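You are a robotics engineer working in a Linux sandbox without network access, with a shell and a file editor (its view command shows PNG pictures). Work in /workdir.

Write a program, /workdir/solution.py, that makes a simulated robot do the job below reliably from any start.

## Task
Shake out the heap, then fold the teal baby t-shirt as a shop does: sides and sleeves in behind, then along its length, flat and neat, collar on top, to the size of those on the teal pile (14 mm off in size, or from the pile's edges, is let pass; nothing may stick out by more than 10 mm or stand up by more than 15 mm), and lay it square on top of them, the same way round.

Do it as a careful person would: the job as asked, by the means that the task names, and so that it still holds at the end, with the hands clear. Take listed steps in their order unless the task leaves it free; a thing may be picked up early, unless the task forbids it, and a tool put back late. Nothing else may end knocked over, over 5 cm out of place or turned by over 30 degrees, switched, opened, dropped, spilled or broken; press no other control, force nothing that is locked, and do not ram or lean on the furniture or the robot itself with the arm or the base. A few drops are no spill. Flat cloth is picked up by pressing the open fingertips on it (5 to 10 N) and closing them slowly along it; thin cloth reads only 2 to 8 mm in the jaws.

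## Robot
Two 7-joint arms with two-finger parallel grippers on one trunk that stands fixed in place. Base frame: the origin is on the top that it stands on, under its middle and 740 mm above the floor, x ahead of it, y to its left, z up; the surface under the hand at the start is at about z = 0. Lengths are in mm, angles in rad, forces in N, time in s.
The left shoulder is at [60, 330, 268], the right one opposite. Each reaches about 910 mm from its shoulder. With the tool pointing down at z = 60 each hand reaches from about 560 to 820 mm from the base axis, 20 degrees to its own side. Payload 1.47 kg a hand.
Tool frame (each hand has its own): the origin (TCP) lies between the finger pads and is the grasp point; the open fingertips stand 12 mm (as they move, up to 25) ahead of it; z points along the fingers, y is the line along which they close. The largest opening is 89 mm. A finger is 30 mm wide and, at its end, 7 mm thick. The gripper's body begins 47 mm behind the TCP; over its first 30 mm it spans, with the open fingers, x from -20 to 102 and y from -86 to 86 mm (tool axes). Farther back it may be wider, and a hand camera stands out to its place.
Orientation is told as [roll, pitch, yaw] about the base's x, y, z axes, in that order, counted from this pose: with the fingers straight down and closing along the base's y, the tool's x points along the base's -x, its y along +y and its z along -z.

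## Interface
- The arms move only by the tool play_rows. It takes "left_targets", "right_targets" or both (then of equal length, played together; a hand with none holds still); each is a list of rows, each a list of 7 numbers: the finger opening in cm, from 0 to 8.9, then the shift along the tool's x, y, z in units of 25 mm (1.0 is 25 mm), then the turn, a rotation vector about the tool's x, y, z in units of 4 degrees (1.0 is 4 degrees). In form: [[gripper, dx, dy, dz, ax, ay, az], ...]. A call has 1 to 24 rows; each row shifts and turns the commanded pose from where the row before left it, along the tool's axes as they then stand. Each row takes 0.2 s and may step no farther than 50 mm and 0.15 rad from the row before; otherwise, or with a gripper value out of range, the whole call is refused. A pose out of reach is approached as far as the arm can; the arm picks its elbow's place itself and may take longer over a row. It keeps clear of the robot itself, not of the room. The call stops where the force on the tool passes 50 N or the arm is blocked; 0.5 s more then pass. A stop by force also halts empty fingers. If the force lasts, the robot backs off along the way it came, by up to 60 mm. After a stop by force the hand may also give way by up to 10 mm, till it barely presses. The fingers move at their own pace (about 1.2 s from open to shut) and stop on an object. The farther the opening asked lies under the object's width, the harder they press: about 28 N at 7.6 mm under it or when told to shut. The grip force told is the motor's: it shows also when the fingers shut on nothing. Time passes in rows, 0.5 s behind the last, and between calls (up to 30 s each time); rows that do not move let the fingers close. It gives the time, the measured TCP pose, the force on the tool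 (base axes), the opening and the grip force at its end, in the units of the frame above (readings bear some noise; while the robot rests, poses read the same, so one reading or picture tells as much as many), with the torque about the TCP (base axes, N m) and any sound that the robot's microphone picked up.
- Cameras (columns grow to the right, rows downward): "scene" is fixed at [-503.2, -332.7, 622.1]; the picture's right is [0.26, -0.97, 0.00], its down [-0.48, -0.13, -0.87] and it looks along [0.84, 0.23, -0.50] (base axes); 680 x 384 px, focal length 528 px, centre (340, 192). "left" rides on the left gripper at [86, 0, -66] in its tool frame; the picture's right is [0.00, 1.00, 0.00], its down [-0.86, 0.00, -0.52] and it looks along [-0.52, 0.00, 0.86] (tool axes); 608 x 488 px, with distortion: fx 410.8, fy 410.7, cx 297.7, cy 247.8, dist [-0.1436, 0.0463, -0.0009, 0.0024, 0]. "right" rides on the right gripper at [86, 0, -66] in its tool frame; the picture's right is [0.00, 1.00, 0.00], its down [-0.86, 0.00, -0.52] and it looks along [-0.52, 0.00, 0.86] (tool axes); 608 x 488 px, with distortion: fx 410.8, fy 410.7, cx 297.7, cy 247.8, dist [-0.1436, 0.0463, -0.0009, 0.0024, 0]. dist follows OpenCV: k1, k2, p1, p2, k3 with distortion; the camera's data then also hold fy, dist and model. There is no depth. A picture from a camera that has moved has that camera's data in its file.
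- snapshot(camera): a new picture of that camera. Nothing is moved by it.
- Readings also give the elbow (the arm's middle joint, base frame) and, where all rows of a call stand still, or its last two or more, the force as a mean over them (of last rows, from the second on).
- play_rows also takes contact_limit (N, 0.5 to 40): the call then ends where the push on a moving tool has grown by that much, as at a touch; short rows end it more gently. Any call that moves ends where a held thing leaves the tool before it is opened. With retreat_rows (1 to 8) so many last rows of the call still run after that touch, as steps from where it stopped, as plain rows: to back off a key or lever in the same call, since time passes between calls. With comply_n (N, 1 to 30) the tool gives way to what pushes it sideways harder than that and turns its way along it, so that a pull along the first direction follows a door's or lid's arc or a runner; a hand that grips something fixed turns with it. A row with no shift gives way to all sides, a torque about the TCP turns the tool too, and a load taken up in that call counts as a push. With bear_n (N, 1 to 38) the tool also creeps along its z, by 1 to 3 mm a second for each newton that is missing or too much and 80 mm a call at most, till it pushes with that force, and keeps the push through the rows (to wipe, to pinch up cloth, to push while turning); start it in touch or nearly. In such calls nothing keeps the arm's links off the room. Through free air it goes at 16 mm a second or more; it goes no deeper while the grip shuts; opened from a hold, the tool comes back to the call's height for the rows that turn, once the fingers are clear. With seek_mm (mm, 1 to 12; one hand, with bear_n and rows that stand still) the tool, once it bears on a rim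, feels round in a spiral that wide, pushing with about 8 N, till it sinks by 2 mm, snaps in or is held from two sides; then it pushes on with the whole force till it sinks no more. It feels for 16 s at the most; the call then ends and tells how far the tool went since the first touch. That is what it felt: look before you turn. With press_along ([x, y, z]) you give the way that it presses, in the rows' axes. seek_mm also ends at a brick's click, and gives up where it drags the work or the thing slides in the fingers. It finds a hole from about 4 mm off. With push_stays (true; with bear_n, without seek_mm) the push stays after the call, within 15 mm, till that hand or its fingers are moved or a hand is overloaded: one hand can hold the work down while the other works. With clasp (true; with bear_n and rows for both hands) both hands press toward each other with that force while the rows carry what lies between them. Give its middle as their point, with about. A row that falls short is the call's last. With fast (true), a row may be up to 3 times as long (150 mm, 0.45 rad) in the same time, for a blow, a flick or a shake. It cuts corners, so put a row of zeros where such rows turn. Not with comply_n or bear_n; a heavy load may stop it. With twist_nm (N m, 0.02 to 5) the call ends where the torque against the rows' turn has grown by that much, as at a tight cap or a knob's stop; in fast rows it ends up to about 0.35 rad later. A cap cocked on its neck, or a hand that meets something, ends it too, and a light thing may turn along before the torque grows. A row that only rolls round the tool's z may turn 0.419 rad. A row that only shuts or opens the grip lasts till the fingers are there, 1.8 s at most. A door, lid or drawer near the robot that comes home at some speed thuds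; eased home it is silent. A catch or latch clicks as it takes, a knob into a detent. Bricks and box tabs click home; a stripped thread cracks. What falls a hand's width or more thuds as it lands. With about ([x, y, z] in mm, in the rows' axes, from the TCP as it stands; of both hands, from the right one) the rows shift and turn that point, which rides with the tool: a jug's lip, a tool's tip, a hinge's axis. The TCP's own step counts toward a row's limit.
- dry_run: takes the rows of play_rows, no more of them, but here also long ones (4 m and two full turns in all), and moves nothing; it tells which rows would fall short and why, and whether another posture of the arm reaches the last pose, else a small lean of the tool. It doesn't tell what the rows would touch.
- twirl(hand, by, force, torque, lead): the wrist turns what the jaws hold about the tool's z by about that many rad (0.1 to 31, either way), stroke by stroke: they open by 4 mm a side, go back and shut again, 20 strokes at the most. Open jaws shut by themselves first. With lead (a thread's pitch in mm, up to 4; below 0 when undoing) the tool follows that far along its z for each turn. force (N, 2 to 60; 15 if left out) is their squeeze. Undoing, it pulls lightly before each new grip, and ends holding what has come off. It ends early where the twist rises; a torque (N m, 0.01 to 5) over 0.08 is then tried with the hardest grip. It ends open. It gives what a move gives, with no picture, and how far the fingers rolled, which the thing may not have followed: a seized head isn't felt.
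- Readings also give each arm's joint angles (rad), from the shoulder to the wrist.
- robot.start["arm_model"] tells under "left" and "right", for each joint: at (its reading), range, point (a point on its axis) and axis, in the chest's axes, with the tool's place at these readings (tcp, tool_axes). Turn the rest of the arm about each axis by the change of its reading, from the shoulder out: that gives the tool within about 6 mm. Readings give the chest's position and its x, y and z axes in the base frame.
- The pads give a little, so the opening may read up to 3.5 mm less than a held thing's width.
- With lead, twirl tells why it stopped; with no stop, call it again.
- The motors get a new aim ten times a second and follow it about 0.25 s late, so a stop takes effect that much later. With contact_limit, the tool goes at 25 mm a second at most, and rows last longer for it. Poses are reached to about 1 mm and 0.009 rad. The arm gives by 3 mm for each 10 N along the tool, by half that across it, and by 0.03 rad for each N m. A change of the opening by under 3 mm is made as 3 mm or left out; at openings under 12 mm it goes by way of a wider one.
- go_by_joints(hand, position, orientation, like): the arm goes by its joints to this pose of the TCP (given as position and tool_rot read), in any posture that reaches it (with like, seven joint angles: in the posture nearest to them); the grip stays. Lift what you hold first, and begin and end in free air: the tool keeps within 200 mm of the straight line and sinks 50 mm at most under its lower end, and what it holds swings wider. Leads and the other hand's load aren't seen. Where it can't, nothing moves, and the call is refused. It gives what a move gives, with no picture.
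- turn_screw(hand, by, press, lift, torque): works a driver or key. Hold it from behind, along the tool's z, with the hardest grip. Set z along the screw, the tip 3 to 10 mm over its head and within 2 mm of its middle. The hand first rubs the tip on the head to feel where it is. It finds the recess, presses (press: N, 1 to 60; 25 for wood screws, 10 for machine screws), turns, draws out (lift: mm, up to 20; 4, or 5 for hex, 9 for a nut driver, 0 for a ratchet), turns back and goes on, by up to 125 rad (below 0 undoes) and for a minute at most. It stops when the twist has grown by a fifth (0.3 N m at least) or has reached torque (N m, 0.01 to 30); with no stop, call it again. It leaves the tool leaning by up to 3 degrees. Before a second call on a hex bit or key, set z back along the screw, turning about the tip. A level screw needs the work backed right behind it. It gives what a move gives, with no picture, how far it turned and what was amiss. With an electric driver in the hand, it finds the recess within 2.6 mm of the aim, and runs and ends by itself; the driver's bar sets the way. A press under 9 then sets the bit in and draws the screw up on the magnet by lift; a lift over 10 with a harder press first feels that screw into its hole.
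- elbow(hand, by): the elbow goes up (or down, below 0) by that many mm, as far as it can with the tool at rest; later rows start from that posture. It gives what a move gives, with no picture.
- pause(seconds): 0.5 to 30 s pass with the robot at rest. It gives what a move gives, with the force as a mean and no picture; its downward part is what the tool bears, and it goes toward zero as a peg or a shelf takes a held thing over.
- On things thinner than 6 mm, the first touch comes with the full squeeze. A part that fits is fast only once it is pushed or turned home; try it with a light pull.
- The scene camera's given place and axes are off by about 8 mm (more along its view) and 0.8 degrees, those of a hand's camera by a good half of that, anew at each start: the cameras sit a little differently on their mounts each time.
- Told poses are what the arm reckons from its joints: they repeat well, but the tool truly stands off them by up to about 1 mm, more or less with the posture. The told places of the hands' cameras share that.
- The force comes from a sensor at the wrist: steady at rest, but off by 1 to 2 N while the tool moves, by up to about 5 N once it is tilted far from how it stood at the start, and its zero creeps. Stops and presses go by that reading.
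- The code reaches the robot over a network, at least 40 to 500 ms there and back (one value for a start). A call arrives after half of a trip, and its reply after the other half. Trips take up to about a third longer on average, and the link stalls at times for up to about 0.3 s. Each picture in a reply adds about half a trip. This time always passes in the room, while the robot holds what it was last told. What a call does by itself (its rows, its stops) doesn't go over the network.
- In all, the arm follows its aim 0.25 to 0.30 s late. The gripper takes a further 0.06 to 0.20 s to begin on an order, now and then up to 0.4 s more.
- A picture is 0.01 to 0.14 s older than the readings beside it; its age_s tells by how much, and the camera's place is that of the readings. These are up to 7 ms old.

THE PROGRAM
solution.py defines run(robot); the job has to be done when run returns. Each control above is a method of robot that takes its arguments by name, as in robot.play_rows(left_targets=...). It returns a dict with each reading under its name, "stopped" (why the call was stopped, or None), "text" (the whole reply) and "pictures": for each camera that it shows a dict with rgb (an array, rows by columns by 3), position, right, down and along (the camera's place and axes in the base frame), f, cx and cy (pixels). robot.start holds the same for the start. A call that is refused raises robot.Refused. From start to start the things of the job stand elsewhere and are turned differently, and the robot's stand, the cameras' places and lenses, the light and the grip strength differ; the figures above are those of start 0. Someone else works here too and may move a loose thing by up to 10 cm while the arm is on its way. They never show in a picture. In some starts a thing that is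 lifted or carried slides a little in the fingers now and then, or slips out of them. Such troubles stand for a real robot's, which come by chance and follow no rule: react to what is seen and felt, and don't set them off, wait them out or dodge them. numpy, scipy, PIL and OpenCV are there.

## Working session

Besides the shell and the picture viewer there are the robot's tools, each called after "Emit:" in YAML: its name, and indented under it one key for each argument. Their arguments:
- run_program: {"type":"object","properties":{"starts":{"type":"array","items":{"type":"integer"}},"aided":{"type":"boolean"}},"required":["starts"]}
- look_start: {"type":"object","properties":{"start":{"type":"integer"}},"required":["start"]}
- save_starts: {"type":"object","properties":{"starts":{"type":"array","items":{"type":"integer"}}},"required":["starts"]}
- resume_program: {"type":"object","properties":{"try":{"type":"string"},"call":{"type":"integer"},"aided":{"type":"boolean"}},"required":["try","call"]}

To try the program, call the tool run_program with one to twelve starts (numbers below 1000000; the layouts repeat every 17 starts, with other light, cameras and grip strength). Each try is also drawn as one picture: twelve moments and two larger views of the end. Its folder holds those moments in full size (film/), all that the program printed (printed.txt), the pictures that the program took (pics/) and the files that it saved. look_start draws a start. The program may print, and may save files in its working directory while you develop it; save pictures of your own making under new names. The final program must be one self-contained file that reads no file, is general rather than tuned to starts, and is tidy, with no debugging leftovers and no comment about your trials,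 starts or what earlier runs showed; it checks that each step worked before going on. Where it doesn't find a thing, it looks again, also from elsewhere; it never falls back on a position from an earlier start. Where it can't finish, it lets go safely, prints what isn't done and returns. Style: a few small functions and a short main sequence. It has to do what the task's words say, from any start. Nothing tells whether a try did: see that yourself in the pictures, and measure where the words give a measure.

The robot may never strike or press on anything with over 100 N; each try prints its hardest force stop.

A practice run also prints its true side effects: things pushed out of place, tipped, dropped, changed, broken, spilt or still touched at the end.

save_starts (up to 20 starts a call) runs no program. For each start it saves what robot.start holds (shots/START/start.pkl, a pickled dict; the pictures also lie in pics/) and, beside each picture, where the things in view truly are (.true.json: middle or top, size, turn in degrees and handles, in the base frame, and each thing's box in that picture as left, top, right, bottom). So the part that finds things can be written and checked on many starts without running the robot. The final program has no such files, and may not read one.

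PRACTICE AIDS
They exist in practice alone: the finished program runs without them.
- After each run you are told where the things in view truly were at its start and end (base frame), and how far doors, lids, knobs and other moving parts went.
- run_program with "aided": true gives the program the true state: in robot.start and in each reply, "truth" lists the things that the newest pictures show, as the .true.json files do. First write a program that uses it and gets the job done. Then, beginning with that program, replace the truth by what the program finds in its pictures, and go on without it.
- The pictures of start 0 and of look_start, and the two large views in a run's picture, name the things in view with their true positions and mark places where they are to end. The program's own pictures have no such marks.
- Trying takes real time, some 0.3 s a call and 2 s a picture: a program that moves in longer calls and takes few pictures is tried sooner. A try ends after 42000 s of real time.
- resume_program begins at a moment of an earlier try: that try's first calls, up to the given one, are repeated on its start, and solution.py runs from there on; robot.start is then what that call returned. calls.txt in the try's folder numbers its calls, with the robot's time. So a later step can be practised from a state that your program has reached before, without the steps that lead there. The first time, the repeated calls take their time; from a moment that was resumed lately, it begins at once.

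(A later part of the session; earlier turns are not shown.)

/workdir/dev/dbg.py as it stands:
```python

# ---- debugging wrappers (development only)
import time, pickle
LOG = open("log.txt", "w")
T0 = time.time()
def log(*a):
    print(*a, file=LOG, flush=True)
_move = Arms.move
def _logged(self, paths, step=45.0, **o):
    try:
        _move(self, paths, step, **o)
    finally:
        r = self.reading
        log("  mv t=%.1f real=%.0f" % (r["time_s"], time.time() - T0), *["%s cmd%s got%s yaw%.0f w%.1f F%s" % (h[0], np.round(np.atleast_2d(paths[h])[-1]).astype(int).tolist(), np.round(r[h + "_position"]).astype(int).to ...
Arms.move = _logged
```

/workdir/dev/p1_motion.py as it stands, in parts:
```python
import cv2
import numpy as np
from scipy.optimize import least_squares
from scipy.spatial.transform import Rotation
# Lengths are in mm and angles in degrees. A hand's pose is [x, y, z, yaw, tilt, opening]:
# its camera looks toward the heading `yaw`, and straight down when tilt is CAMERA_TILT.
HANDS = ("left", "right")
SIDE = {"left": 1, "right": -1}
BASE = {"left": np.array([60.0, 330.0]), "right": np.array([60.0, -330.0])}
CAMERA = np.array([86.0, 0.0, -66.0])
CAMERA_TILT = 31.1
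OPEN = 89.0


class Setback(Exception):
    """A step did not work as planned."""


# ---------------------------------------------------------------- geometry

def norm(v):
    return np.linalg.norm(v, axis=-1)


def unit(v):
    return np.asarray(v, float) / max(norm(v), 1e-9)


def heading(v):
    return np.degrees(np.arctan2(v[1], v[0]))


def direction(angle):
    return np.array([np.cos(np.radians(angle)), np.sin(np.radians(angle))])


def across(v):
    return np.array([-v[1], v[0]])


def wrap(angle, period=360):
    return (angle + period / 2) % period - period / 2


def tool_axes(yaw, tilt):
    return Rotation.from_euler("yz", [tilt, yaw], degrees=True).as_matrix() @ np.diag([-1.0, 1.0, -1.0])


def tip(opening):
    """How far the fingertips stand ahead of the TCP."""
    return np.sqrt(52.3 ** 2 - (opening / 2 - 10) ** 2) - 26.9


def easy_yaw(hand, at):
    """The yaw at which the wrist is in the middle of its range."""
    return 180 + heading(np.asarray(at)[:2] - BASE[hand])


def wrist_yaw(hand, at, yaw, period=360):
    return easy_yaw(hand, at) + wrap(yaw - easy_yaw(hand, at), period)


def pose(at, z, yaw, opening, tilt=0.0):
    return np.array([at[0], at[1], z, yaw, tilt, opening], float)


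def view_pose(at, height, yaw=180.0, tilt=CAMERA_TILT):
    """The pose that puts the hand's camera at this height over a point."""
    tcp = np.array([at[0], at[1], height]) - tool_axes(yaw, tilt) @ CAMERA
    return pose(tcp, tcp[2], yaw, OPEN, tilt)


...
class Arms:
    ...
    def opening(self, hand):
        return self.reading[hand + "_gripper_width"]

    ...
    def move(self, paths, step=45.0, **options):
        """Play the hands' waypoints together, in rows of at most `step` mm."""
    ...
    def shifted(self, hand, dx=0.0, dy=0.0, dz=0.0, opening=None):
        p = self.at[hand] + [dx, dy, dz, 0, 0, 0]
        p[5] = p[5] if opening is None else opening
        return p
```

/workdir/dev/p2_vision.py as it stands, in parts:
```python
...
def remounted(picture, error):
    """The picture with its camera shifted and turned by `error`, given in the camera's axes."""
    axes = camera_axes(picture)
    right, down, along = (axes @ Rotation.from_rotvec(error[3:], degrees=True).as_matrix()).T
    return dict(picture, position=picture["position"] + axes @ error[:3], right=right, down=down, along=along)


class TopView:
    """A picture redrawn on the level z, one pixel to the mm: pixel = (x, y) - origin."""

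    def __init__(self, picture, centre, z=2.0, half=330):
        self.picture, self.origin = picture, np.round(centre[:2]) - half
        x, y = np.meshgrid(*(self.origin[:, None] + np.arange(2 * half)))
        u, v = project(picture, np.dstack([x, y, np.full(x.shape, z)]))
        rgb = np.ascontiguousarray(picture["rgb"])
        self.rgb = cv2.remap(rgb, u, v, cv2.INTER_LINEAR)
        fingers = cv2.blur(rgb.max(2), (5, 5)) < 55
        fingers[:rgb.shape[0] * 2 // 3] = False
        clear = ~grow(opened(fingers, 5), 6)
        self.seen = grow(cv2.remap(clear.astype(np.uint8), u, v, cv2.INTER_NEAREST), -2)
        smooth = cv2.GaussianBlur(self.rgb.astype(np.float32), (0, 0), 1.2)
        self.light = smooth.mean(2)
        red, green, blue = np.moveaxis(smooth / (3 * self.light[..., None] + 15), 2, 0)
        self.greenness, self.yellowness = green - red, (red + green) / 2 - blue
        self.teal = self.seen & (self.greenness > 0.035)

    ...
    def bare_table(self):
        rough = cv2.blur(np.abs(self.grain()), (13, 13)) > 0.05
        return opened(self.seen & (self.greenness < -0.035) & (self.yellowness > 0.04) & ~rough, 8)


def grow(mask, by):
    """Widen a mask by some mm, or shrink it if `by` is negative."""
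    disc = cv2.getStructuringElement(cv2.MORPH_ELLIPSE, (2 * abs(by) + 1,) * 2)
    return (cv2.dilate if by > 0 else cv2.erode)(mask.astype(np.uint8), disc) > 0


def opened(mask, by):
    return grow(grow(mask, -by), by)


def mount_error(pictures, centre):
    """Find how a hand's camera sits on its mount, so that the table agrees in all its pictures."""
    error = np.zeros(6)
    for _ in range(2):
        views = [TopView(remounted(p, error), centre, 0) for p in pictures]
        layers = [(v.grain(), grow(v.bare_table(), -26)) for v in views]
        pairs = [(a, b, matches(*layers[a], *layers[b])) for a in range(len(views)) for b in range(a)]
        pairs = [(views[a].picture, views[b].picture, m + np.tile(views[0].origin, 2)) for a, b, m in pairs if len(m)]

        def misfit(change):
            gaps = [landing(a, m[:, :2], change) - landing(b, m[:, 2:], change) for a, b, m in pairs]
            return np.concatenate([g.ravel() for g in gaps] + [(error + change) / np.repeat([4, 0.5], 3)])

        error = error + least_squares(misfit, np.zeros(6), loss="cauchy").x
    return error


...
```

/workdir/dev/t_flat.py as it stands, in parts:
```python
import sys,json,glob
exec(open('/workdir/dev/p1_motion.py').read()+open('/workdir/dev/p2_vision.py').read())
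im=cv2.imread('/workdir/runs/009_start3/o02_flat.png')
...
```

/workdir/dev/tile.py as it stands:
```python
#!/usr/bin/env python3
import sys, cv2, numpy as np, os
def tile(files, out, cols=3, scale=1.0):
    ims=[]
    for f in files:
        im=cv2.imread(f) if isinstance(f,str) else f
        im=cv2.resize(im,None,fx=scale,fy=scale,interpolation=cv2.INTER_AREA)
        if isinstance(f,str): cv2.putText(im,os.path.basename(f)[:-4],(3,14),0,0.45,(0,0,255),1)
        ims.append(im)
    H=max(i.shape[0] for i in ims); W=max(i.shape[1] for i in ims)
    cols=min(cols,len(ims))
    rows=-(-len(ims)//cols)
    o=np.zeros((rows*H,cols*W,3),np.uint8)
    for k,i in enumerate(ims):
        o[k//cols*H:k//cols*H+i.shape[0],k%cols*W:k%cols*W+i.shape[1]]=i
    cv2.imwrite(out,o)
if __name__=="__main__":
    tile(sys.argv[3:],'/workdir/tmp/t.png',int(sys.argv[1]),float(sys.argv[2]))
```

View /workdir/tmp/t.png

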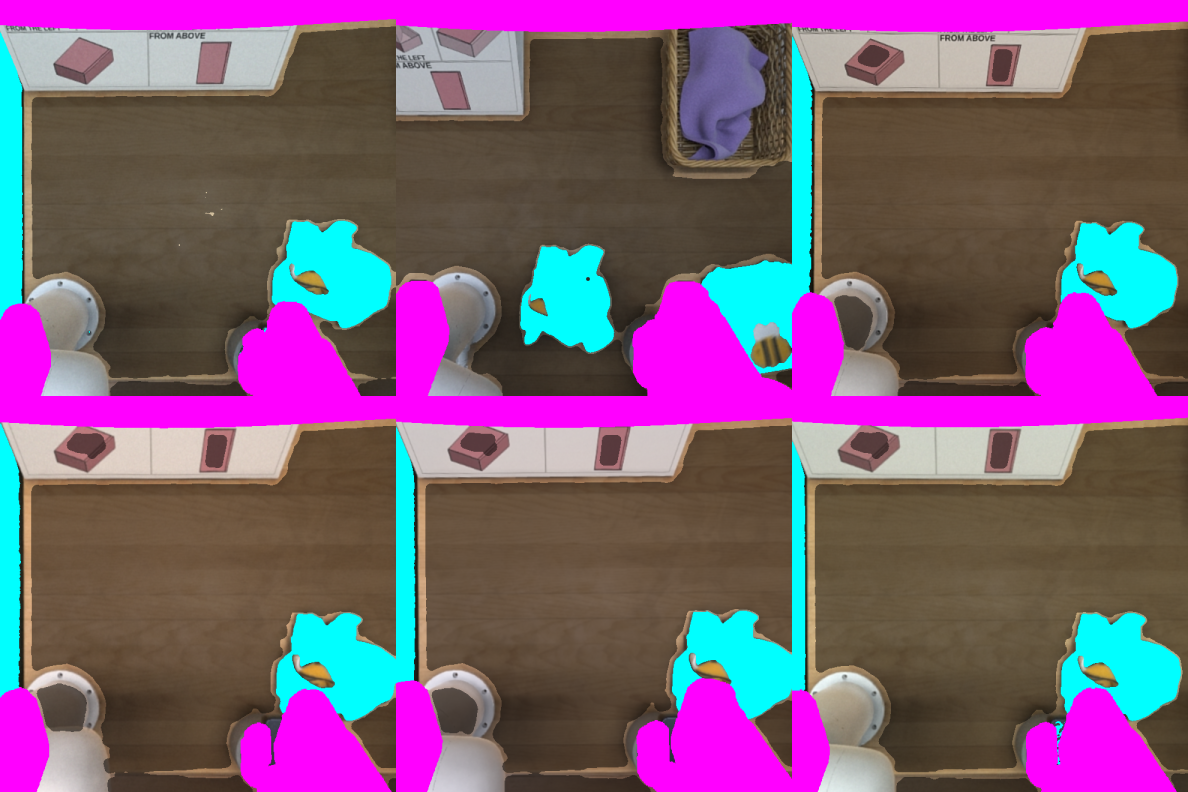

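```bash
cd /workdir && python3 - <<'E'
import re
s=open('dev/p2_vision.py').read()
s=s.replace('''    def __init__(self, picture, centre, z=2.0, half=330):
        self.picture, self.origin = picture, np.round(centre[:2]) - half
        x, y = np.meshgrid(*(self.origin[:, None] + np.arange(2 * half)))
''','''    def __init__(self, picture, centre, z=2.0, half=(330, 330)):
        self.picture, self.origin = picture, np.round(centre[:2]) - half
        x, y = np.meshgrid(*(first + np.arange(2 * h) for first, h in zip(self.origin, half)))
''')
s=s.replace('''def opened(mask, by):
    return grow(grow(mask, -by), by)
''','''def opened(mask, by):
    return grow(grow(mask, -by), by)


def outlines(mask, least=6000):
    found = cv2.findContours(mask.astype(np.uint8), cv2.RETR_EXTERNAL, cv2.CHAIN_APPROX_NONE)[0]
    return sorted((c[:, 0] for c in found if cv2.contourArea(c) > least), key=cv2.contourArea, reverse=True)


def filled(polygon, shape):
    return cv2.fillPoly(np.zeros(shape, np.uint8), [np.round(polygon).astype(np.int32)], 1) > 0


def sample(image, places):
    x, y = np.moveaxis(np.round(places).astype(int), -1, 0)
    return image[np.clip(y, 0, image.shape[0] - 1), np.clip(x, 0, image.shape[1] - 1)]
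''')
s+='''

class Cloth:
    """The silhouette of one piece of teal cloth in a top view."""

    def __init__(self, view, contour):
        self.view, self.mask = view, filled(contour, view.seen.shape)
        self.whole = not (grow(self.mask, 3) & ~view.seen).any()
        self.area = self.mask.sum()
        self.points = np.argwhere(self.mask)[::7, ::-1] + view.origin
        self.centre = self.points.mean(0)
        self.yellow = np.argwhere(self.mask & (view.yellowness > 0.13))[:, ::-1] + view.origin
        self.face_up = len(self.yellow) > 150
        loop = contour[::1 if cv2.contourArea(contour, True) > 0 else -1] + view.origin
        run = np.cumsum(norm(loop - np.roll(loop, 1, 0)))
        self.outline = np.array([np.interp(np.arange(0, run[-1], 2.0), run, c) for c in loop.T]).T

    def corners(self, arm=15):
        """Convex corners as (place on the outline, inward direction, turn), the sharpest first."""
        before = self.outline - np.roll(self.outline, arm, 0)
        after = np.roll(self.outline, -arm, 0) - self.outline
        turn = wrap(heading(after.T) - heading(before.T))
        peak = (turn == maximum_filter1d(turn, 2 * arm, mode="wrap")) & (turn > 35)
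        order = sorted(np.flatnonzero(peak), key=lambda i: -turn[i])
        return [(i, unit(unit(after[i]) - unit(before[i])), turn[i]) for i in order]

    def stretch(self, first, last):
        """The outline from one place to another, going round with the cloth on the left."""
        return np.roll(self.outline, -first, 0)[:(last - first) % len(self.outline) + 1]

    def hem(self):
        """The ends of the straight edge that looks most like the hem, if there is one."""
        found = []
        for (i, _, turn_i), (j, _, turn_j) in permutations(self.corners(), 2):
            edge = self.stretch(i, j)
            along = unit(edge[-1] - edge[0])
            bulge = np.abs((edge - edge[0]) @ across(along)).max()
            doubt = (abs(norm(edge[-1] - edge[0]) - HEM) / 18 + bulge / 20
                     + min(abs(turn_i - 90), abs(turn_j - 90)) / 40 + max(0, 65 - min(turn_i, turn_j)) / 20)
            found.append((doubt, edge[[0, -1]]))
        doubt, ends = min(found, key=lambda f: f[0], default=(np.inf, None))
        return ends if doubt < 2.2 else None


class Frame:
    """A shirt's own axes: `along` runs from the hem to the collar."""

    def __init__(self, origin, along):
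        self.origin, self.along, self.side = np.array(origin, float), unit(along), across(unit(along))

    def place(self, local):
        return self.origin + np.array(local, float) @ [self.along, self.side]

    def local(self, place):
        return (place - self.origin) @ np.transpose([self.along, self.side])


def spread_frame(cloth):
    """The shirt's axes, from the middle of its hem, if it lies spread out flat."""
    ends = cloth.hem()
    if ends is None:
        return None
    frame = Frame(ends.mean(0), across(ends[1] - ends[0]))
    depth = distance_transform_edt(~cloth.mask) - distance_transform_edt(cloth.mask)
    rim = np.concatenate([np.linspace(a, b, int(norm(b - a) / 6), False)
                          for a, b in zip(PATTERN, np.roll(PATTERN, -1, 0))])

    def gaps(fit):
        places = Frame(fit[:2], direction(fit[2])).place(rim) - cloth.view.origin
        return map_coordinates(depth, places.T[::-1], order=1, mode="nearest")

    fit = least_squares(gaps, [*frame.origin, heading(frame.along)], loss="soft_l1", f_scale=3).x
    frame = Frame(fit[:2], direction(fit[2]))
    pattern = frame.place(PATTERN).astype(np.float32)
    outside = -min(cv2.pointPolygonTest(pattern, tuple(p), True) for p in cloth.outline)
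    cloth.fit = gaps(fit).max(), outside, np.abs(gaps(fit)).mean()
    return frame if gaps(fit).max() < 20 and outside < 18 and np.abs(gaps(fit)).mean() < 5 else None
'''
open('dev/p2_vision.py','w').write(s)

s=open('dev/p1_motion.py').read()
s=s.replace('''import cv2
import numpy as np
from scipy.optimize''','''from itertools import permutations, product

import cv2
import numpy as np
from scipy.ndimage import distance_transform_edt, map_coordinates, maximum_filter1d
from scipy.optimize''')
s=s.replace('''OPEN = 89.0
''','''OPEN = 89.0
# Spheres (x, y, z, radius) that cover a hand, in its tool frame.
HAND_SHAPE = np.array([[0, 0, 0, 20], [0, 0, -75, 55], [88, 0, -68, 28], [-15, 0, -125, 48], [0, 0, -180, 45]])
# The robot's mast and arm bases as upright cylinders (x, y, radius, height).
POSTS = np.array([[0, 0, 25, 600], [0, 0, 50, 70], [48, 0, 32, 105], [60, 330, 60, 330], [60, -330, 60, 330]])

# The flat shirt's outline as (distance from the hem, distance from the middle line).
HALF_PATTERN = np.array([[0, 126], [191, 130], [195, 160], [210, 180], [262, 158], [295, 122], [320, 65], [336, 45]])
PATTERN = np.vstack([HALF_PATTERN, [[324, 0]], HALF_PATTERN[::-1] * [1, -1]]).astype(float)
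HEM, LENGTH = 252.0, 336.0
''')
s=s.replace('''def view_pose(at, height, yaw=180.0, tilt=CAMERA_TILT):
    """The pose that puts the hand's camera at this height over a point."""
    tcp = np.array([at[0], at[1], height]) - tool_axes(yaw, tilt) @ CAMERA
    return pose(tcp, tcp[2], yaw, OPEN, tilt)
''','''def view_pose(at, height, yaw=180.0, tilt=20.0):
    """The pose that puts the hand's camera at this height over a point."""
    tcp = np.array([at[0], at[1], height]) - tool_axes(yaw, tilt) @ CAMERA
    return pose(tcp, tcp[2], yaw, OPEN, tilt)


def park_pose(hand):
    return pose(BASE[hand] + [230, 30 * SIDE[hand]], 340, 180, OPEN)


def spheres(p):
    return p[:3] + HAND_SHAPE[:, :3] @ tool_axes(p[3], p[4]).T


def reach_margin(hand, p):
    """By how many mm, or degrees of the wrist, a pose lies inside the arm's range."""
    wrist = p[:3] - 269 * tool_axes(p[3], p[4])[:, 2]
    span = np.hypot(norm(wrist[:2] - BASE[hand]) - 76, wrist[2] - 268)
    return min(span - 138, 645 - span, 170 - abs(p[3] - easy_yaw(hand, p)))


def post_margin(p):
    centres = spheres(p)[:, None]
    beside = norm(centres[..., :2] - POSTS[:, :2]) - POSTS[:, 2]
    above = np.maximum(centres[..., 2] - POSTS[:, 3], 0)
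    return (np.hypot(np.maximum(beside, 0), above) - HAND_SHAPE[:, 3:]).min()


def hand_margin(left, right):
    """The gap between the two hands."""
    return (norm(spheres(left)[:, None] - spheres(right)) - HAND_SHAPE[:, 3] - HAND_SHAPE[:, 3:]).min()


def arm_margin(left, right):
    """The gap between the two arms, seen from above."""
    arms = [np.linspace(BASE[hand], p[:2], 25) for hand, p in zip(HANDS, (left, right))]
    return norm(arms[0][:, None] - arms[1]).min() - 90
''')
s=s.replace('''CAMERA_TILT = 31.1
''','').replace('''its camera looks toward the heading `yaw`, and straight down when tilt is CAMERA_TILT.''','''its camera looks toward the heading `yaw`, and the more steeply down the greater the tilt.''')
open('dev/p1_motion.py','w').write(s)
E
cat > dev/p3_cell.py <<'E'


# ---------------------------------------------------------------- the robot at its table

class Cell(Arms):
    """The arms with their cameras and what they know of the table."""

    MAP_CENTRE, MAP_HALF = np.array([260.0, -100.0]), (380, 720)

    def __init__(self, robot):
        super().__init__(robot)
        self.mount = {hand: np.zeros(6) for hand in HANDS}
        self.map_origin = self.MAP_CENTRE - self.MAP_HALF
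        self.table = self.room = self.spot = self.shirt_at = self.pile_at = None

    def picture(self, hand):
        return remounted(self.robot.snapshot(camera=hand)["pictures"][hand], self.mount[hand])

    def travel(self, goals):
        """Go to these poses through free air; a hand without one keeps out of the way."""
        goals = {hand: goals.get(hand, park_pose(hand)) for hand in HANDS}
        way = zip(*(np.linspace(self.at[hand], goals[hand], 12)[1:-1] for hand in HANDS))
        if min(min(hand_margin(*pair), arm_margin(*pair)) for pair in way) < 5:
            self.move({hand: park_pose(hand) for hand in HANDS}, step=100)
        self.move(goals, step=100)

    def find(self, near, z=2.0, height=520):
        """The piece of cloth nearest to a point; it is looked for from several places."""
        for attempt in range(5):
            hand = "left" if near[1] > -100 else "right"
            over = np.clip(near, [190, -750], [400, 450]) + 70 * (attempt > 1) * direction(120 * attempt)
            self.travel({hand: view_pose(over, min(height + 60 * attempt, 560), 180 + 25 * SIDE[hand] * (attempt % 2))})
            view = TopView(self.picture(hand), near, z, (330, 400))
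            pieces = [Cloth(view, c) for c in outlines(grow(grow(view.teal, 2), -2))]
            pieces = [c for c in pieces if sample(self.table, c.centre - self.map_origin)]
            if pieces:
                cloth = min(pieces, key=lambda c: norm(c.centre - near))
                near = cloth.centre
                if cloth.whole or attempt == 4:
                    return cloth
        raise Setback("the cloth is not to be seen")

    def find_shirt(self, z=2.0, height=520):
        cloth = self.find(self.shirt_at, z, height)
        self.shirt_at = cloth.centre
        return cloth

    def margin(self, hand, p):
        """How freely a hand can take this pose."""
        centres, radii = spheres(p), HAND_SHAPE[:, 3]
        room = sample(self.room, centres[:, :2] - self.map_origin) + 0.45 * centres[:, 2] - radii
        return min(reach_margin(hand, p), post_margin(p), room.min() + 25)

    def assign(self, *choices):
        """Give each track of the best choice the hand, and the way round, that leave the most room."""
        plans = []
        for tracks in choices:
            for hands, turns in product(permutations(HANDS, len(tracks)), product((0, 180), repeat=len(tracks))):
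                plan = {hand: np.array(track) for hand, track in zip(hands, tracks)}
                for (hand, track), turn in zip(plan.items(), turns):
                    middle = track.mean(0)
                    track[:, 3] += wrist_yaw(hand, middle, middle[3] + turn) - middle[3]
                margins = [self.margin(hand, p) for hand in plan for p in plan[hand]]
                if len(plan) == 2:
                    margins += [min(hand_margin(*pair), arm_margin(*pair)) for pair in zip(plan["left"], plan["right"])]
                plans.append((min(*margins, 30) - 0.005 * sum(turns), plan))
        margin, plan = max(plans, key=lambda p: p[0])
        return plan if margin > -6 else None

    def pinch(self, plan, slide=None, depth=0.5):
        """Set the open fingertips on the cloth at each track's first pose and close them along it."""
        slide = np.r_[(0, 0) if slide is None else slide, 0, 0, 0, 0]
        self.travel({hand: track[0] + [0, 0, 110, 0, 0, 0] for hand, track in plan.items()})
        paths = {}
        for hand, track in plan.items():
            down, width = track[0] + [0, 0, depth, 0, 0, 0], track[0, 5]
            paths[hand] = [down + [0, 0, dz, 0, 0, 0] for dz in (22, 5, 0, 0)]
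            for share in (0.2, 0.4, 0.6, 1.0):
                left = width * (1 - share)
                paths[hand].append(down + share * slide + [0, 0, tip(left) - tip(width), 0, 0, left - width])
        self.move(paths)
        self.check_hold(plan)

    def check_hold(self, hands):
        if any(self.opening(hand) < 0.8 for hand in hands):
            raise Setback("there is no cloth in the jaws")

    def carry(self, plan, step=45.0):
        self.move({hand: track[1:] for hand, track in plan.items()}, step)
        self.check_hold(plan)

    def release(self, hands, opening=35):
        self.move({hand: self.shifted(hand, opening=opening) for hand in hands})
        self.move({hand: self.shifted(hand, dz=110) for hand in hands})


def survey(cell):
    """Look the table over, calibrate the cameras, and find the heap, the pile and room to work."""
    stations = [((100, -520), 520, 180), ((210, -330), 420, 95), ((200, -330), 440, 265), ((330, -150), 520, 180)]
    pictures = {hand: [] for hand in HANDS}
    for ys, height, yaw in stations:
        cell.travel({hand: view_pose([280, y], height, yaw) for hand, y in zip(HANDS, ys)})
        for hand in HANDS:
            pictures[hand].append(cell.robot.snapshot(camera=hand)["pictures"][hand])
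    views = []
    for hand, y in zip(HANDS, (150, -350)):
        cell.mount[hand] = mount_error(pictures[hand], np.array([260, y]))
        views += [TopView(remounted(p, cell.mount[hand]), cell.MAP_CENTRE, 2, cell.MAP_HALF) for p in pictures[hand]]
    bare = np.any([view.bare_table() for view in views], axis=0)
    cell.table = filled(cv2.convexHull(np.concatenate(outlines(bare, 20000)))[:, 0], bare.shape)
    teal = opened(np.any([view.teal for view in views], axis=0) & ~bare, 6)
    pieces = [c for c in outlines(teal) if cell.table[filled(c, bare.shape)].mean() > 0.7]
    if len(pieces) < 2:
        raise Setback("the shirt and the pile are not both to be seen")
    heap, pile = sorted(pieces[:2], key=lambda c: cv2.contourArea(c) / np.prod(cv2.minAreaRect(c)[1]))
    cell.shirt_at, cell.pile_at = heap.mean(0) + cell.map_origin, pile.mean(0) + cell.map_origin
    free = grow(grow(bare | filled(heap, bare.shape), 14), -11)
    cell.room = distance_transform_edt(free)
    cell.spot = work_spot(cell)


def work_spot(cell):
    """The middle of the best place to spread the shirt, with its length along x."""
    spots = np.array(list(product(range(200, 330, 4), range(-120, 140, 4))), float)
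    shape = PATTERN - [LENGTH / 2, 0]
    rim = np.vstack([shape, -shape, [[-LENGTH / 2, 0], [LENGTH / 2, 0]]])
    room = sample(cell.room, spots[:, None] + rim - cell.map_origin).min(1)
    return spots[np.argmax(np.minimum(room, 25) - 0.1 * np.abs(spots[:, 1]))]
E
cat > dev/p4_unfold.py <<'E'


# ---------------------------------------------------------------- shaking out

def grip_pose(at, yaw, opening):
    return pose(at, tip(opening), yaw, opening)


def shake(cell, hands):
    flicks = [(0, 0, 35), (0, 0, -25), (0, 0, -25), (0, 0, 35), (0, 0, -25), (0, 0, -25), (0, 0, 0), (0, 0, 0)]
    cell.move({hand: [cell.shifted(hand, *flick) for flick in flicks] for hand in hands}, step=100)


def lift_shake_lay(cell, plan):
    """Each track holds the grip, two poses up in the air, and the way down onto the table."""
    cell.pinch(plan)
    cell.carry({hand: track[:3] for hand, track in plan.items()})
    shake(cell, plan)
    cell.carry({hand: track[2:] for hand, track in plan.items()})
    cell.release(plan)
    cell.shirt_at = cell.spot


def lay_by_one_tip(cell, cloth, skip=0):
    """Hang the shirt from a tip and draw it out on the table: another tip then lies at its far end."""
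    tips = sorted(cloth.corners(), key=lambda c: -c[2] - norm(cloth.outline[c[0]] - cloth.centre))
    for index, inward, _ in tips[skip % len(tips):] + tips:
        grip = grip_pose(cloth.outline[index] + 14 * inward, heading(inward), 40)
        choices = []
        for side in (1, -1):
            yaw = grip[3] + wrap(90 - grip[3], 180)
            start, end = cell.spot - [0, 150 * side], cell.spot + [0, 165 * side]
            choices.append([[grip, pose((grip[:2] + cell.spot) / 2, 300, grip[3], 0),
                             pose(start, 410, yaw, 0), pose(start, 365, yaw, 0), pose(end, 36, yaw, 0)]])
        plan = cell.assign(*choices)
        if plan:
            return lift_shake_lay(cell, plan)
    raise Setback("no tip of the shirt is within reach")


def two_hand_plan(cell, places, drop, span, toward):
    """Tracks that lay out what hangs `drop` mm below two grips, by drawing it along x."""
    tracks, middle = [], places.mean(0)
    turn = wrap(90 - heading(places[1] - places[0]), 180)
    run = min(drop, LENGTH - 36)
    start, end = cell.spot - [toward * run / 2, 0], cell.spot + [toward * run / 2, 0]
    for place in places:
        yaw = heading(middle - place)
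        aside = -span / 2 * direction(yaw + turn)
        tracks.append([grip_pose(place, yaw, 35), pose(place + (cell.spot - middle) / 2, 0.7 * drop, yaw, 0),
                       pose(start + aside, drop + 80, yaw + turn, 0), pose(start + aside, drop + 20, yaw + turn, 0),
                       pose(end + aside, 32, yaw + turn, 0)])
    return cell.assign(tracks)


def far_ends_plan(cell, cloth):
    hull = cv2.convexHull(cloth.outline.astype(np.float32))[:, 0]
    ends = hull[list(np.unravel_index(norm(hull[:, None] - hull).argmax(), (len(hull),) * 2))]
    places = ends + 14 * np.outer([1, -1], unit(ends[1] - ends[0]))
    return two_hand_plan(cell, places, 260, norm(places[1] - places[0]), 1)


def hem_plan(cell, cloth, toward):
    ends = cloth.hem()
    along = unit(ends[1] - ends[0])
    places = ends + 13 * np.outer([1, -1], along) + 9 * across(along)
    return two_hand_plan(cell, places, LENGTH, HEM - 32, toward)


def spread_face_down(cell):
    """Shake the shirt out until it lies flat with its print underneath."""
    last, hem_tries = None, 0
    for attempt in range(14):
        cloth = cell.find_shirt()
        frame, ends = spread_frame(cloth), cloth.hem()
        if frame and not cloth.face_up and last == "hem":
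            return cloth, frame
        plan = None
        if ends is not None and hem_tries < 3:
            toward = 1 if (ends.mean(0)[0] > cloth.centre[0]) != cloth.face_up else -1
            plan, last, hem_tries = hem_plan(cell, cloth, toward), "hem", hem_tries + 1
        elif last == "tip":
            plan, last = far_ends_plan(cell, cloth), "ends"
        if plan:
            lift_shake_lay(cell, plan)
        else:
            lay_by_one_tip(cell, cloth, attempt // 4)
            last, hem_tries = "tip", 0
    raise Setback("the shirt would not spread out flat")
E
cat >> dev/dbg.py <<'E'
COUNT = [0]
TRUTH = {}
_picture = Cell.picture
def _pic(self, hand):
    r = self.robot.snapshot(camera=hand)
    t = r.get("truth")
    for x in (t["things"] if isinstance(t, dict) else t or []):
        if x["name"].startswith("teal"):
            TRUTH.update(x)
            log("   truth", np.array(x["own_corners"]).astype(int).tolist(), [int(v) for v in x["neck"]], x["lies_open"], "top", x["top_z"])
    return remounted(r["pictures"][hand], self.mount[hand])
Cell.picture = _pic
def draw(cloth, tag="", marks=(), lines=(), half=260):
    v = cloth.view
    im = v.rgb[..., ::-1].copy()
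    for l in lines:
        cv2.polylines(im, [np.round(np.array(l) - v.origin).astype(np.int32)], True, (255, 0, 255), 1)
    for m in marks:
        cv2.circle(im, tuple(int(c) for c in np.round(m - v.origin)), 4, (0, 0, 255), 1)
    c = np.round(cloth.centre - v.origin).astype(int)
    im = cv2.getRectSubPix(im, (2 * half, 2 * half), (float(c[0]), float(c[1])))
    COUNT[0] += 1
    cv2.imwrite("o%02d_%s.png" % (COUNT[0], tag), im.transpose(1, 0, 2)[::-1, ::-1])
def side_shot(cell, hand, tag):
    COUNT[0] += 1
    cv2.imwrite("o%02d_%s.png" % (COUNT[0], tag), cell.picture(hand)["rgb"][::-1, ::-1, ::-1])
SAVED = []
_find = Cell.find
def _found(self, near, z=2.0, height=520):
    c = _find(self, near, z, height)
    SAVED.append((c.view.picture, c.centre, z, dict(TRUTH)))
    pickle.dump(SAVED, open("finds.pkl", "wb"))
    e = c.hem()
    f = spread_frame(c)
    log("find", COUNT[0] + 1, c.centre.round(), c.area, "whole" if c.whole else "CUT", "up" if c.face_up else "", "hem", None if e is None else e.round().tolist(), np.round(getattr(c, "fit", 0), 1))
    draw(c, "t%.0f" % self.reading["time_s"], [c.outline[i] for i, _, _ in c.corners()], ([] if e is None else [e]) + ([f.place(PATTERN)] if f else []))
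    return c
Cell.find = _found
E
cat > dev/build.sh <<'E'
#!/bin/bash
# build.sh main.py  -> debug build
cd /workdir/dev; cat p[1-8]_*.py dbg.py "$@" > ../solution.py; python3 -c "import ast;ast.parse(open('/workdir/solution.py').read())"
E
chmod +x dev/build.sh
cat > dev/m1.py <<'E'
def run(robot):
    cell = Cell(robot)
    survey(cell)
    log("survey", cell.shirt_at, cell.pile_at, cell.spot, cell.mount)
    pickle.dump(dict(mount=cell.mount, table=cell.table, room=cell.room.astype(np.float16), spot=cell.spot, pile_at=cell.pile_at), open("cell.pkl", "wb"))
    try:
        spread_face_down(cell)
    except Setback as e:
        print("SETBACK", e)
    print("t", cell.reading["time_s"], "real", time.time() - T0)
E
dev/build.sh m1.py
cat > dev/t_survey.py <<'E'
import pickle,sys,time,glob
exec(''.join(open(f).read() for f in sorted(glob.glob('/workdir/dev/p[1-8]_*.py'))))
sys.path.insert(0,'/workdir/dev')
from tile import tile
ims=[]
for s in (0,2,7):
    P=pickle.load(open(f'/workdir/runs/017_start{s}/pics.pkl','rb'))
    Q={h:[p[1] for p in P if p[0]==h] for h in HANDS}
    Q={h:[Q[h][i] for i in (0,1,3,4)] for h in HANDS}
    class R:
        start=pickle.load(open(f'/workdir/shots/{s}/start.pkl','rb'))
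        def snapshot(self,camera): return dict(pictures={camera:Q[camera].pop(0)})
    c=Cell(R()); c.travel=lambda g:None
    t=time.time(); survey(c); print(c.shirt_at,c.pile_at,c.spot,time.time()-t)
    im=np.dstack([np.clip(c.room*4,0,255),c.table*80,c.room*0]).astype(np.uint8)
    cv2.polylines(im,[(PATTERN-[168,0]+c.spot-c.map_origin).astype(np.int32)],True,(255,255,255),2)
    ims.append(im.transpose(1,0,2)[::-1,::-1].copy())
    pic=remounted([p[1] for p in P if p[0]=='left'][4 if s!=2 else 0],c.mount['left'])
    v=TopView(pic,c.shirt_at); cl=min([Cloth(v,k) for k in outlines(v.teal)],key=lambda k:norm(k.centre-c.shirt_at))
    print(cl.whole,cl.hem(),[(cl.outline[i].round().tolist(),int(t)) for i,_,t in cl.corners()])
    lift_shake_lay=lambda cell,plan:print({h:p.round().tolist() for h,p in plan.items()})
    lay_by_one_tip(c,cl)
    for tw in (1,-1):
        for d,sp in ((336,220),(260,310)):
            p=two_hand_plan(c,c.spot+np.array([[0,sp/2],[0,-sp/2]]),d,sp,tw); print(tw,d,p and {h:q[[0,2,-1],:4].round().tolist() for h,q in p.items()})
tile(ims,'/workdir/tmp/t.png',3,0.35)
E
python3 dev/t_survey.py
```

```text
[ 126.59652174 -105.99826087] [ 248.37333333 -576.10666667] [240.   0.] 5.412748098373413
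True None [([50.0, -41.0], 118), ([212.0, -166.0], 91), ([217.0, -64.0], 79), ([36.0, -149.0], 69), ([67.0, -191.0], 49)]
{'left': [[204.0, -154.0, 24.0, 123.0, 0.0, 40.0], [222.0, -77.0, 300.0, 123.0, 0.0, 0.0], [240.0, -150.0, 410.0, 90.0, 0.0, 0.0], [240.0, -150.0, 365.0, 90.0, 0.0, 0.0], [240.0, 165.0, 36.0, 90.0, 0.0, 0.0]]}
1 336 {'left': [[240.0, 110.0, 25.0, 270.0], [90.0, 110.0, 416.0, 270.0], [390.0, 110.0, 32.0, 270.0]], 'right': [[240.0, -110.0, 25.0, 90.0], [90.0, -110.0, 416.0, 90.0], [390.0, -110.0, 32.0, 90.0]]}
1 260 {'left': [[240.0, 155.0, 25.0, 90.0], [110.0, 155.0, 340.0, 90.0], [370.0, 155.0, 32.0, 90.0]], 'right': [[240.0, -155.0, 25.0, 270.0], [110.0, -155.0, 340.0, 270.0], [370.0, -155.0, 32.0, 270.0]]}
-1 336 {'left': [[240.0, 110.0, 25.0, 270.0], [390.0, 110.0, 416.0, 270.0], [90.0, 110.0, 32.0, 270.0]], 'right': [[240.0, -110.0, 25.0, 90.0], [390.0, -110.0, 416.0, 90.0], [90.0, -110.0, 32.0, 90.0]]}
-1 260 None
[ 75.03442341 144.05851979] [  47.84098361 -177.31147541] [200.   0.] 5.335386037826538
True None [([-1.0, 210.0], 120), ([160.0, 84.0], 90), ([166.0, 186.0], 80), ([-14.0, 100.0], 69), ([12.0, 65.0], 62), ([-1.0, 146.0], 43)]
{'right': [[13.0, 206.0, 24.0, 343.0, 0.0, 40.0], [106.0, 103.0, 300.0, 343.0, 0.0, 0.0], [200.0, -150.0, 410.0, 270.0, 0.0, 0.0], [200.0, -150.0, 365.0, 270.0, 0.0, 0.0], [200.0, 165.0, 36.0, 270.0, 0.0, 0.0]]}
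1 336 None
1 260 {'left': [[200.0, 155.0, 25.0, 90.0], [70.0, 155.0, 340.0, 90.0], [330.0, 155.0, 32.0, 90.0]], 'right': [[200.0, -155.0, 25.0, 270.0], [70.0, -155.0, 340.0, 270.0], [330.0, -155.0, 32.0, 270.0]]}
-1 336 None
-1 260 None
[ 125.01926445 -105.21541156] [ 163.88224956 -494.15641476] [224.   0.] 5.18569803237915
True None [([49.0, -40.0], 119), ([209.0, -165.0], 93), ([215.0, -63.0], 77), ([37.0, -150.0], 70), ([69.0, -190.0], 47), ([143.0, -184.0], 39), ([130.0, -30.0], 35)]
{'left': [[202.0, -153.0, 24.0, 119.0, 0.0, 40.0], [213.0, -77.0, 300.0, 119.0, 0.0, 0.0], [224.0, 150.0, 410.0, 90.0, 0.0, 0.0], [224.0, 150.0, 365.0, 90.0, 0.0, 0.0], [224.0, -165.0, 36.0, 90.0, 0.0, 0.0]]}
1 336 None
1 260 {'left': [[224.0, 155.0, 25.0, 90.0], [94.0, 155.0, 340.0, 90.0], [354.0, 155.0, 32.0, 90.0]], 'right': [[224.0, -155.0, 25.0, 270.0], [94.0, -155.0, 340.0, 270.0], [354.0, -155.0, 32.0, 270.0]]}
-1 336 None
-1 260 None
```

View /workdir/tmp/t.png

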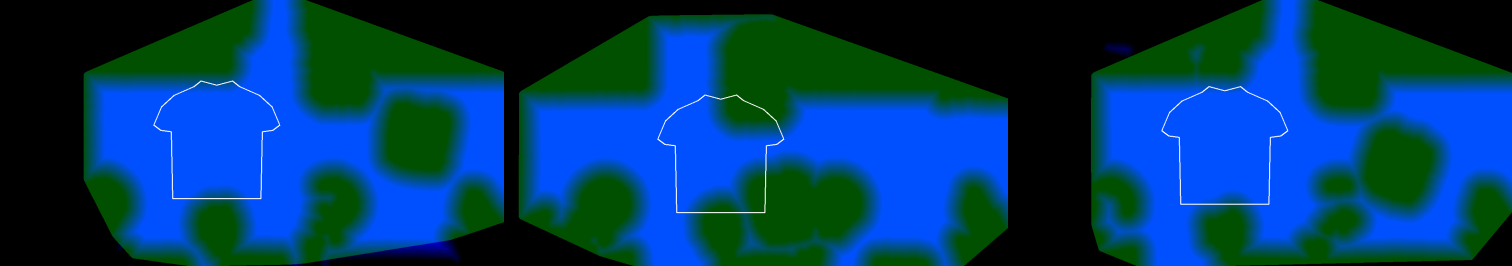

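```bash
cd /workdir && python3 - <<'E'
s=open('dev/p3_cell.py').read()
s=s.replace('''    free = grow(grow(bare | filled(heap, bare.shape), 14), -11)
    cell.room = distance_transform_edt(free)
''','''    free = grow(grow(bare | filled(heap, bare.shape), 14), -11).astype(np.uint8)
    for x, y, radius, _ in POSTS:
        cv2.circle(free, (int(x - cell.map_origin[0]), int(y - cell.map_origin[1])), int(radius), 0, -1)
    cell.room = -depth_map(free > 0)
''')
open('dev/p3_cell.py','w').write(s)
s=open('dev/p2_vision.py').read()
s=s.replace('''    depth = distance_transform_edt(~cloth.mask) - distance_transform_edt(cloth.mask)
''','''    depth = depth_map(cloth.mask)
''')
s=s.replace('''def sample(image''','''def depth_map(mask):
    """How far each pixel lies outside a mask (negative: inside)."""
    return distance_transform_edt(~mask) - distance_transform_edt(mask)


def sample(image''')
open('dev/p2_vision.py','w').write(s)
E
python3 dev/t_survey.py | cut -c1-100 | grep -v True; dev/build.sh m1.py
```

```text
[ 126.59652174 -105.99826087] [ 248.37333333 -576.10666667] [248. -84.] 5.513402700424194
{'left': [[204.0, -154.0, 24.0, 123.0, 0.0, 40.0], [226.0, -119.0, 300.0, 123.0, 0.0, 0.0], [248.0, 
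1 336 {'left': [[248.0, 26.0, 25.0, 90.0], [98.0, 26.0, 416.0, 90.0], [398.0, 26.0, 32.0, 90.0]], 'r
1 260 {'left': [[248.0, 71.0, 25.0, 270.0], [118.0, 71.0, 340.0, 270.0], [378.0, 71.0, 32.0, 270.0]]
-1 336 None
-1 260 None
[ 75.03442341 144.05851979] [  47.84098361 -177.31147541] [208. 100.] 5.3960747718811035
{'right': [[13.0, 206.0, 24.0, 343.0, 0.0, 40.0], [110.0, 153.0, 300.0, 343.0, 0.0, 0.0], [208.0, -5
1 336 None
1 260 None
-1 336 None
-1 260 None
[ 125.01926445 -105.21541156] [ 163.88224956 -494.15641476] [248. -84.] 5.233707666397095
{'left': [[202.0, -153.0, 24.0, 119.0, 0.0, 40.0], [225.0, -119.0, 300.0, 119.0, 0.0, 0.0], [248.0, 
1 336 {'left': [[248.0, 26.0, 25.0, 90.0], [98.0, 26.0, 416.0, 90.0], [398.0, 26.0, 32.0, 90.0]], 'r
1 260 {'left': [[248.0, 71.0, 25.0, 270.0], [118.0, 71.0, 340.0, 270.0], [378.0, 71.0, 32.0, 270.0]]
-1 336 None
-1 260 None
```

Emit:
run_program:
  starts: [0,1,3,4,6,7]
  aided: true

```text
start 0: the program ran to its end; ended at 413 s after 138 calls; force stops 0; side effects: none; picture: runs/018_start0/film.png
truly, at the start (base frame, mm): teal baby t-shirt middle [133.0, -106.0, 32.0], its own corners (two of the hem, then the upper outer ends) [[86.0, -141.0, 2.0], [119.0, -129.0, 2.0], [216.0, -157.0, 5.0], [98.0, -33.0, 6.0]], the middle of its top edge [217.0, -61.0, 8.0], 23% lying open; box leaflet middle [537.0, 180.0, 133.0], turned -90.0 degrees; purple washcloth middle [469.0, -359.0, 28.0], its own corners [[479.0, -351.0, 11.0], [563.0, -323.0, 19.0], [568.0, -302.0, 27.0], [359.0, -298.0, 27.0]], 25% lying open; small wicker basket middle [463.0, -350.0, 35.0], turned -90.0 degrees; folded baby t-shirt middle [245.0, -573.0, 30.0], turned -99.0 degrees; filler leaflet middle [537.0, -670.0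, 133.0], turned -90.0 degrees; folded baby t-shirt middle [253.0, -578.0, 10.0], turned -101.0 degrees
truly, at the end (base frame, mm): teal baby t-shirt middle [258.0, 28.0, 6.0], its own corners (two of the hem, then the upper outer ends) [[89.0, -99.0, 14.0], [94.0, 138.0, 14.0], [335.0, 169.0, 16.0], [357.0, -148.0, 19.0]], the middle of its top edge [409.0, 45.0, 2.0], 84% lying open; box leaflet middle [549.0, 180.0, 133.0], turned -89.0 degrees
SETBACK the shirt would not spread out flat
t 413.0 real 2964.646807909012

start 1: the program ran to its end; ended at 182 s after 61 calls; force stops 1, the hardest at 129 N; side effects: none; picture: runs/018_start1/film.png
truly, at the start (base frame, mm): teal baby t-shirt middle [133.0, -106.0, 32.0], its own corners (two of the hem, then the upper outer ends) [[86.0, -141.0, 2.0], [119.0, -129.0, 2.0], [216.0, -157.0, 5.0], [98.0, -33.0, 6.0]], the middle of its top edge [217.0, -61.0, 8.0], 23% lying open; purple washcloth middle [469.0, -359.0, 28.0], its own corners [[479.0, -351.0, 11.0], [563.0, -323.0, 19.0], [568.0, -302.0, 27.0], [359.0, -298.0, 27.0]], 25% lying open; small wicker basket middle [463.0, -350.0, 35.0], turned -90.0 degrees; box leaflet middle [537.0, 180.0, 133.0], turned -90.0 degrees; filler leaflet middle [537.0, -670.0, 133.0], turned -90.0 degrees; folded baby t-shirt middle [184.0, -528.0, 30.0], turned -63.0 degrees; folded baby t-shirt middle [189.0, -517.0, 10.0], turned -66.0 degrees
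truly, at the end (base frame, mm): teal baby t-shirt middle [259.0, -124.0, 13.0], its own corners (two of the hem, then the upper outer ends) [[263.0, -74.0, 1.0], [208.0, -193.0, 2.0], [289.0, -284.0, 3.0], [253.0, 88.0, 4.0]], the middle of its top edge [256.0, -116.0, 7.0], 45% lying open; small wicker basket middle [463.0, -349.0, 35.0], turned -90.0 degrees; purple washcloth middle [469.0, -358.0, 28.0], its own corners [[479.0, -350.0, 11.0], [562.0, -321.0, 19.0], [567.0, -300.0, 27.0], [358.0, -298.0, 26.0]], 25% lying open; folded baby t-shirt middle [189.0, -517.0, 10.0], turned -66.0 degrees; folded baby t-shirt middle [184.0, -528.0, 30.0], turned -63.0 degrees; box leaflet middle [537.0, 180.0, 133.0], turned -90.0 degrees; filler leaflet middle [537.0, -670.0, 133.0], turned -90.0 degrees
SETBACK stopped in row 3 (right hand): the force on the tool passed its limit at 129 N (the readings are from after the stop); the commanded pose is now the measured one
t 182.2 real 840.0468311309814

start 3: the program ran to its end; ended at 295 s after 105 calls; force stops 0; side effects: none; picture: runs/018_start3/film.png
truly, at the start (base frame, mm): teal baby t-shirt middle [133.0, -106.0, 32.0], its own corners (two of the hem, then the upper outer ends) [[86.0, -142.0, 2.0], [119.0, -129.0, 2.0], [216.0, -157.0, 5.0], [98.0, -33.0, 6.0]], the middle of its top edge [217.0, -61.0, 8.0], 23% lying open; purple washcloth middle [469.0, -359.0, 28.0], its own corners [[479.0, -351.0, 11.0], [563.0, -323.0, 19.0], [568.0, -302.0, 27.0], [359.0, -298.0, 27.0]], 25% lying open; small wicker basket middle [463.0, -350.0, 35.0], turned -90.0 degrees; filler leaflet middle [537.0, -670.0, 133.0], turned -90.0 degrees; box leaflet middle [537.0, 180.0, 133.0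], turned -90.0 degrees; folded baby t-shirt middle [178.0, -530.0, 30.0], turned -107.0 degrees; folded baby t-shirt middle [186.0, -537.0, 10.0], turned -109.0 degrees
truly, at the end (base frame, mm): teal baby t-shirt middle [247.0, -136.0, 14.0], its own corners (two of the hem, then the upper outer ends) [[224.0, -276.0, 2.0], [187.0, -194.0, 40.0], [252.0, 88.0, 5.0], [279.0, -275.0, 10.0]], the middle of its top edge [204.0, -101.0, 25.0], 37% lying open; small wicker basket middle [463.0, -350.0, 35.0], turned -90.0 degrees; purple washcloth middle [468.0, -359.0, 28.0], its own corners [[478.0, -351.0, 11.0], [563.0, -323.0, 19.0], [568.0, -302.0, 26.0], [359.0, -299.0, 27.0]], 25% lying open; folded baby t-shirt middle [178.0, -530.0, 30.0], turned -107.0 degrees; folded baby t-shirt middle [186.0, -537.0, 10.0], turned -109.0 degrees
SETBACK the left hand fell short by 49 mm
t 294.8 real 1672.0483481884003

start 4: the program ran to its end; ended at 204 s after 79 calls; force stops 1, the hardest at 53 N; side effects: gift box leaflet is still touched; picture: runs/018_start4/film.png
truly, at the start (base frame, mm): teal baby t-shirt middle [133.0, -106.0, 32.0], its own corners (two of the hem, then the upper outer ends) [[86.0, -141.0, 2.0], [119.0, -129.0, 2.0], [216.0, -157.0, 5.0], [98.0, -33.0, 6.0]], the middle of its top edge [217.0, -61.0, 8.0], 23% lying open; box leaflet middle [537.0, 180.0, 133.0], turned -90.0 degrees; filler leaflet middle [537.0, -670.0, 133.0], turned -90.0 degrees; folded baby t-shirt middle [218.0, -594.0, 30.0], turned -111.0 degrees; folded baby t-shirt middle [226.0, -598.0, 10.0], turned -113.0 degrees; purple washcloth middle [469.0, -359.0, 28.0], its own corners [[479.0, -351.0, 11.0], [563.0, -323.0, 19.0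], [568.0, -302.0, 27.0], [359.0, -298.0, 27.0]], 25% lying open; small wicker basket middle [463.0, -350.0, 35.0], turned -90.0 degrees
truly, at the end (base frame, mm): teal baby t-shirt middle [330.0, -48.0, 12.0], its own corners (two of the hem, then the upper outer ends) [[160.0, -109.0, 14.0], [253.0, 102.0, 2.0], [375.0, 18.0, 35.0], [362.0, -245.0, 4.0]], the middle of its top edge [334.0, -95.0, 19.0], 56% lying open; box leaflet middle [547.0, 182.0, 133.0], turned -88.0 degrees; small wicker basket middle [463.0, -350.0, 35.0], turned -90.0 degrees; purple washcloth middle [469.0, -359.0, 28.0], its own corners [[479.0, -351.0, 11.0], [563.0, -323.0, 19.0], [568.0, -302.0, 27.0], [359.0, -298.0, 27.0]], 25% lying open
SETBACK stopped in row 4 (right hand): the force on the tool passed its limit at 53 N (the readings are from after the stop); the commanded pose is now the measured one
t 204.3 real 1151.0384540557861

start 6: the program ran to its end; ended at 147 s after 61 calls; force stops 0; side effects: none; picture: runs/018_start6/film.png
truly, at the start (base frame, mm): teal baby t-shirt middle [133.0, -106.0, 32.0], its own corners (two of the hem, then the upper outer ends) [[86.0, -142.0, 2.0], [119.0, -129.0, 2.0], [216.0, -157.0, 5.0], [98.0, -33.0, 6.0]], the middle of its top edge [217.0, -61.0, 8.0], 23% lying open; folded baby t-shirt middle [202.0, -480.0, 30.0], turned -96.0 degrees; purple washcloth middle [469.0, -359.0, 28.0], its own corners [[479.0, -351.0, 11.0], [563.0, -323.0, 19.0], [568.0, -302.0, 27.0], [359.0, -298.0, 27.0]], 25% lying open; small wicker basket middle [463.0, -350.0, 35.0], turned -90.0 degrees; folded baby t-shirt middle [210.0, -483.0, 10.0], turned -99.0 degrees; box leaflet middle [537.0, 180.0,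 133.0], turned -90.0 degrees; filler leaflet middle [537.0, -670.0, 133.0], turned -90.0 degrees
truly, at the end (base frame, mm): teal baby t-shirt middle [243.0, -100.0, 15.0], its own corners (two of the hem, then the upper outer ends) [[301.0, -90.0, 8.0], [232.0, -202.0, 2.0], [257.0, -290.0, 8.0], [254.0, 62.0, 11.0]], the middle of its top edge [259.0, -113.0, 9.0], 40% lying open; small wicker basket middle [463.0, -350.0, 35.0], turned -90.0 degrees; folded baby t-shirt middle [202.0, -480.0, 30.0], turned -96.0 degrees; purple washcloth middle [469.0, -359.0, 28.0], its own corners [[479.0, -351.0, 11.0], [563.0, -323.0, 19.0], [568.0, -302.0, 27.0], [359.0, -298.0, 27.0]], 25% lying open; folded baby t-shirt middle [210.0, -483.0, 10.0], turned -99.0 degrees
SETBACK the left hand fell short by 39 mm
t 146.7 real 750.7668926715851

start 7: the program ran to its end; ended at 357 s after 138 calls; force stops 0; side effects: none; picture: runs/018_start7/film.png
truly, at the start (base frame, mm): teal baby t-shirt middle [133.0, -106.0, 32.0], its own corners (two of the hem, then the upper outer ends) [[86.0, -141.0, 2.0], [119.0, -129.0, 2.0], [216.0, -157.0, 5.0], [98.0, -33.0, 6.0]], the middle of its top edge [217.0, -61.0, 8.0], 23% lying open; filler leaflet middle [537.0, -670.0, 133.0], turned -90.0 degrees; purple washcloth middle [469.0, -359.0, 28.0], its own corners [[479.0, -351.0, 11.0], [563.0, -323.0, 19.0], [568.0, -302.0, 27.0], [359.0, -298.0, 27.0]], 25% lying open; small wicker basket middle [463.0, -350.0, 35.0], turned -90.0 degrees; box leaflet middle [537.0, 180.0, 133.0], turned -90.0 degrees; folded baby t-shirt middle [167.0, -495.0, 30.0], turned -109.0 degrees; folded baby t-shirt middle [175.0, -500.0, 10.0], turned -112.0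 degrees
truly, at the end (base frame, mm): teal baby t-shirt middle [245.0, -109.0, 15.0], its own corners (two of the hem, then the upper outer ends) [[186.0, -132.0, 2.0], [250.0, 51.0, 2.0], [276.0, 1.0, 1.0], [201.0, -255.0, 22.0]], the middle of its top edge [233.0, -108.0, 1.0], 39% lying open; small wicker basket middle [463.0, -350.0, 35.0], turned -90.0 degrees; purple washcloth middle [469.0, -359.0, 28.0], its own corners [[479.0, -351.0, 11.0], [563.0, -323.0, 19.0], [568.0, -302.0, 27.0], [359.0, -298.0, 27.0]], 25% lying open; folded baby t-shirt middle [167.0, -495.0, 30.0], turned -109.0 degrees; folded baby t-shirt middle [175.0, -500.0, 10.0], turned -112.0 degrees
SETBACK the shirt would not spread out flat
t 357.0 real 2176.6541526317596
```

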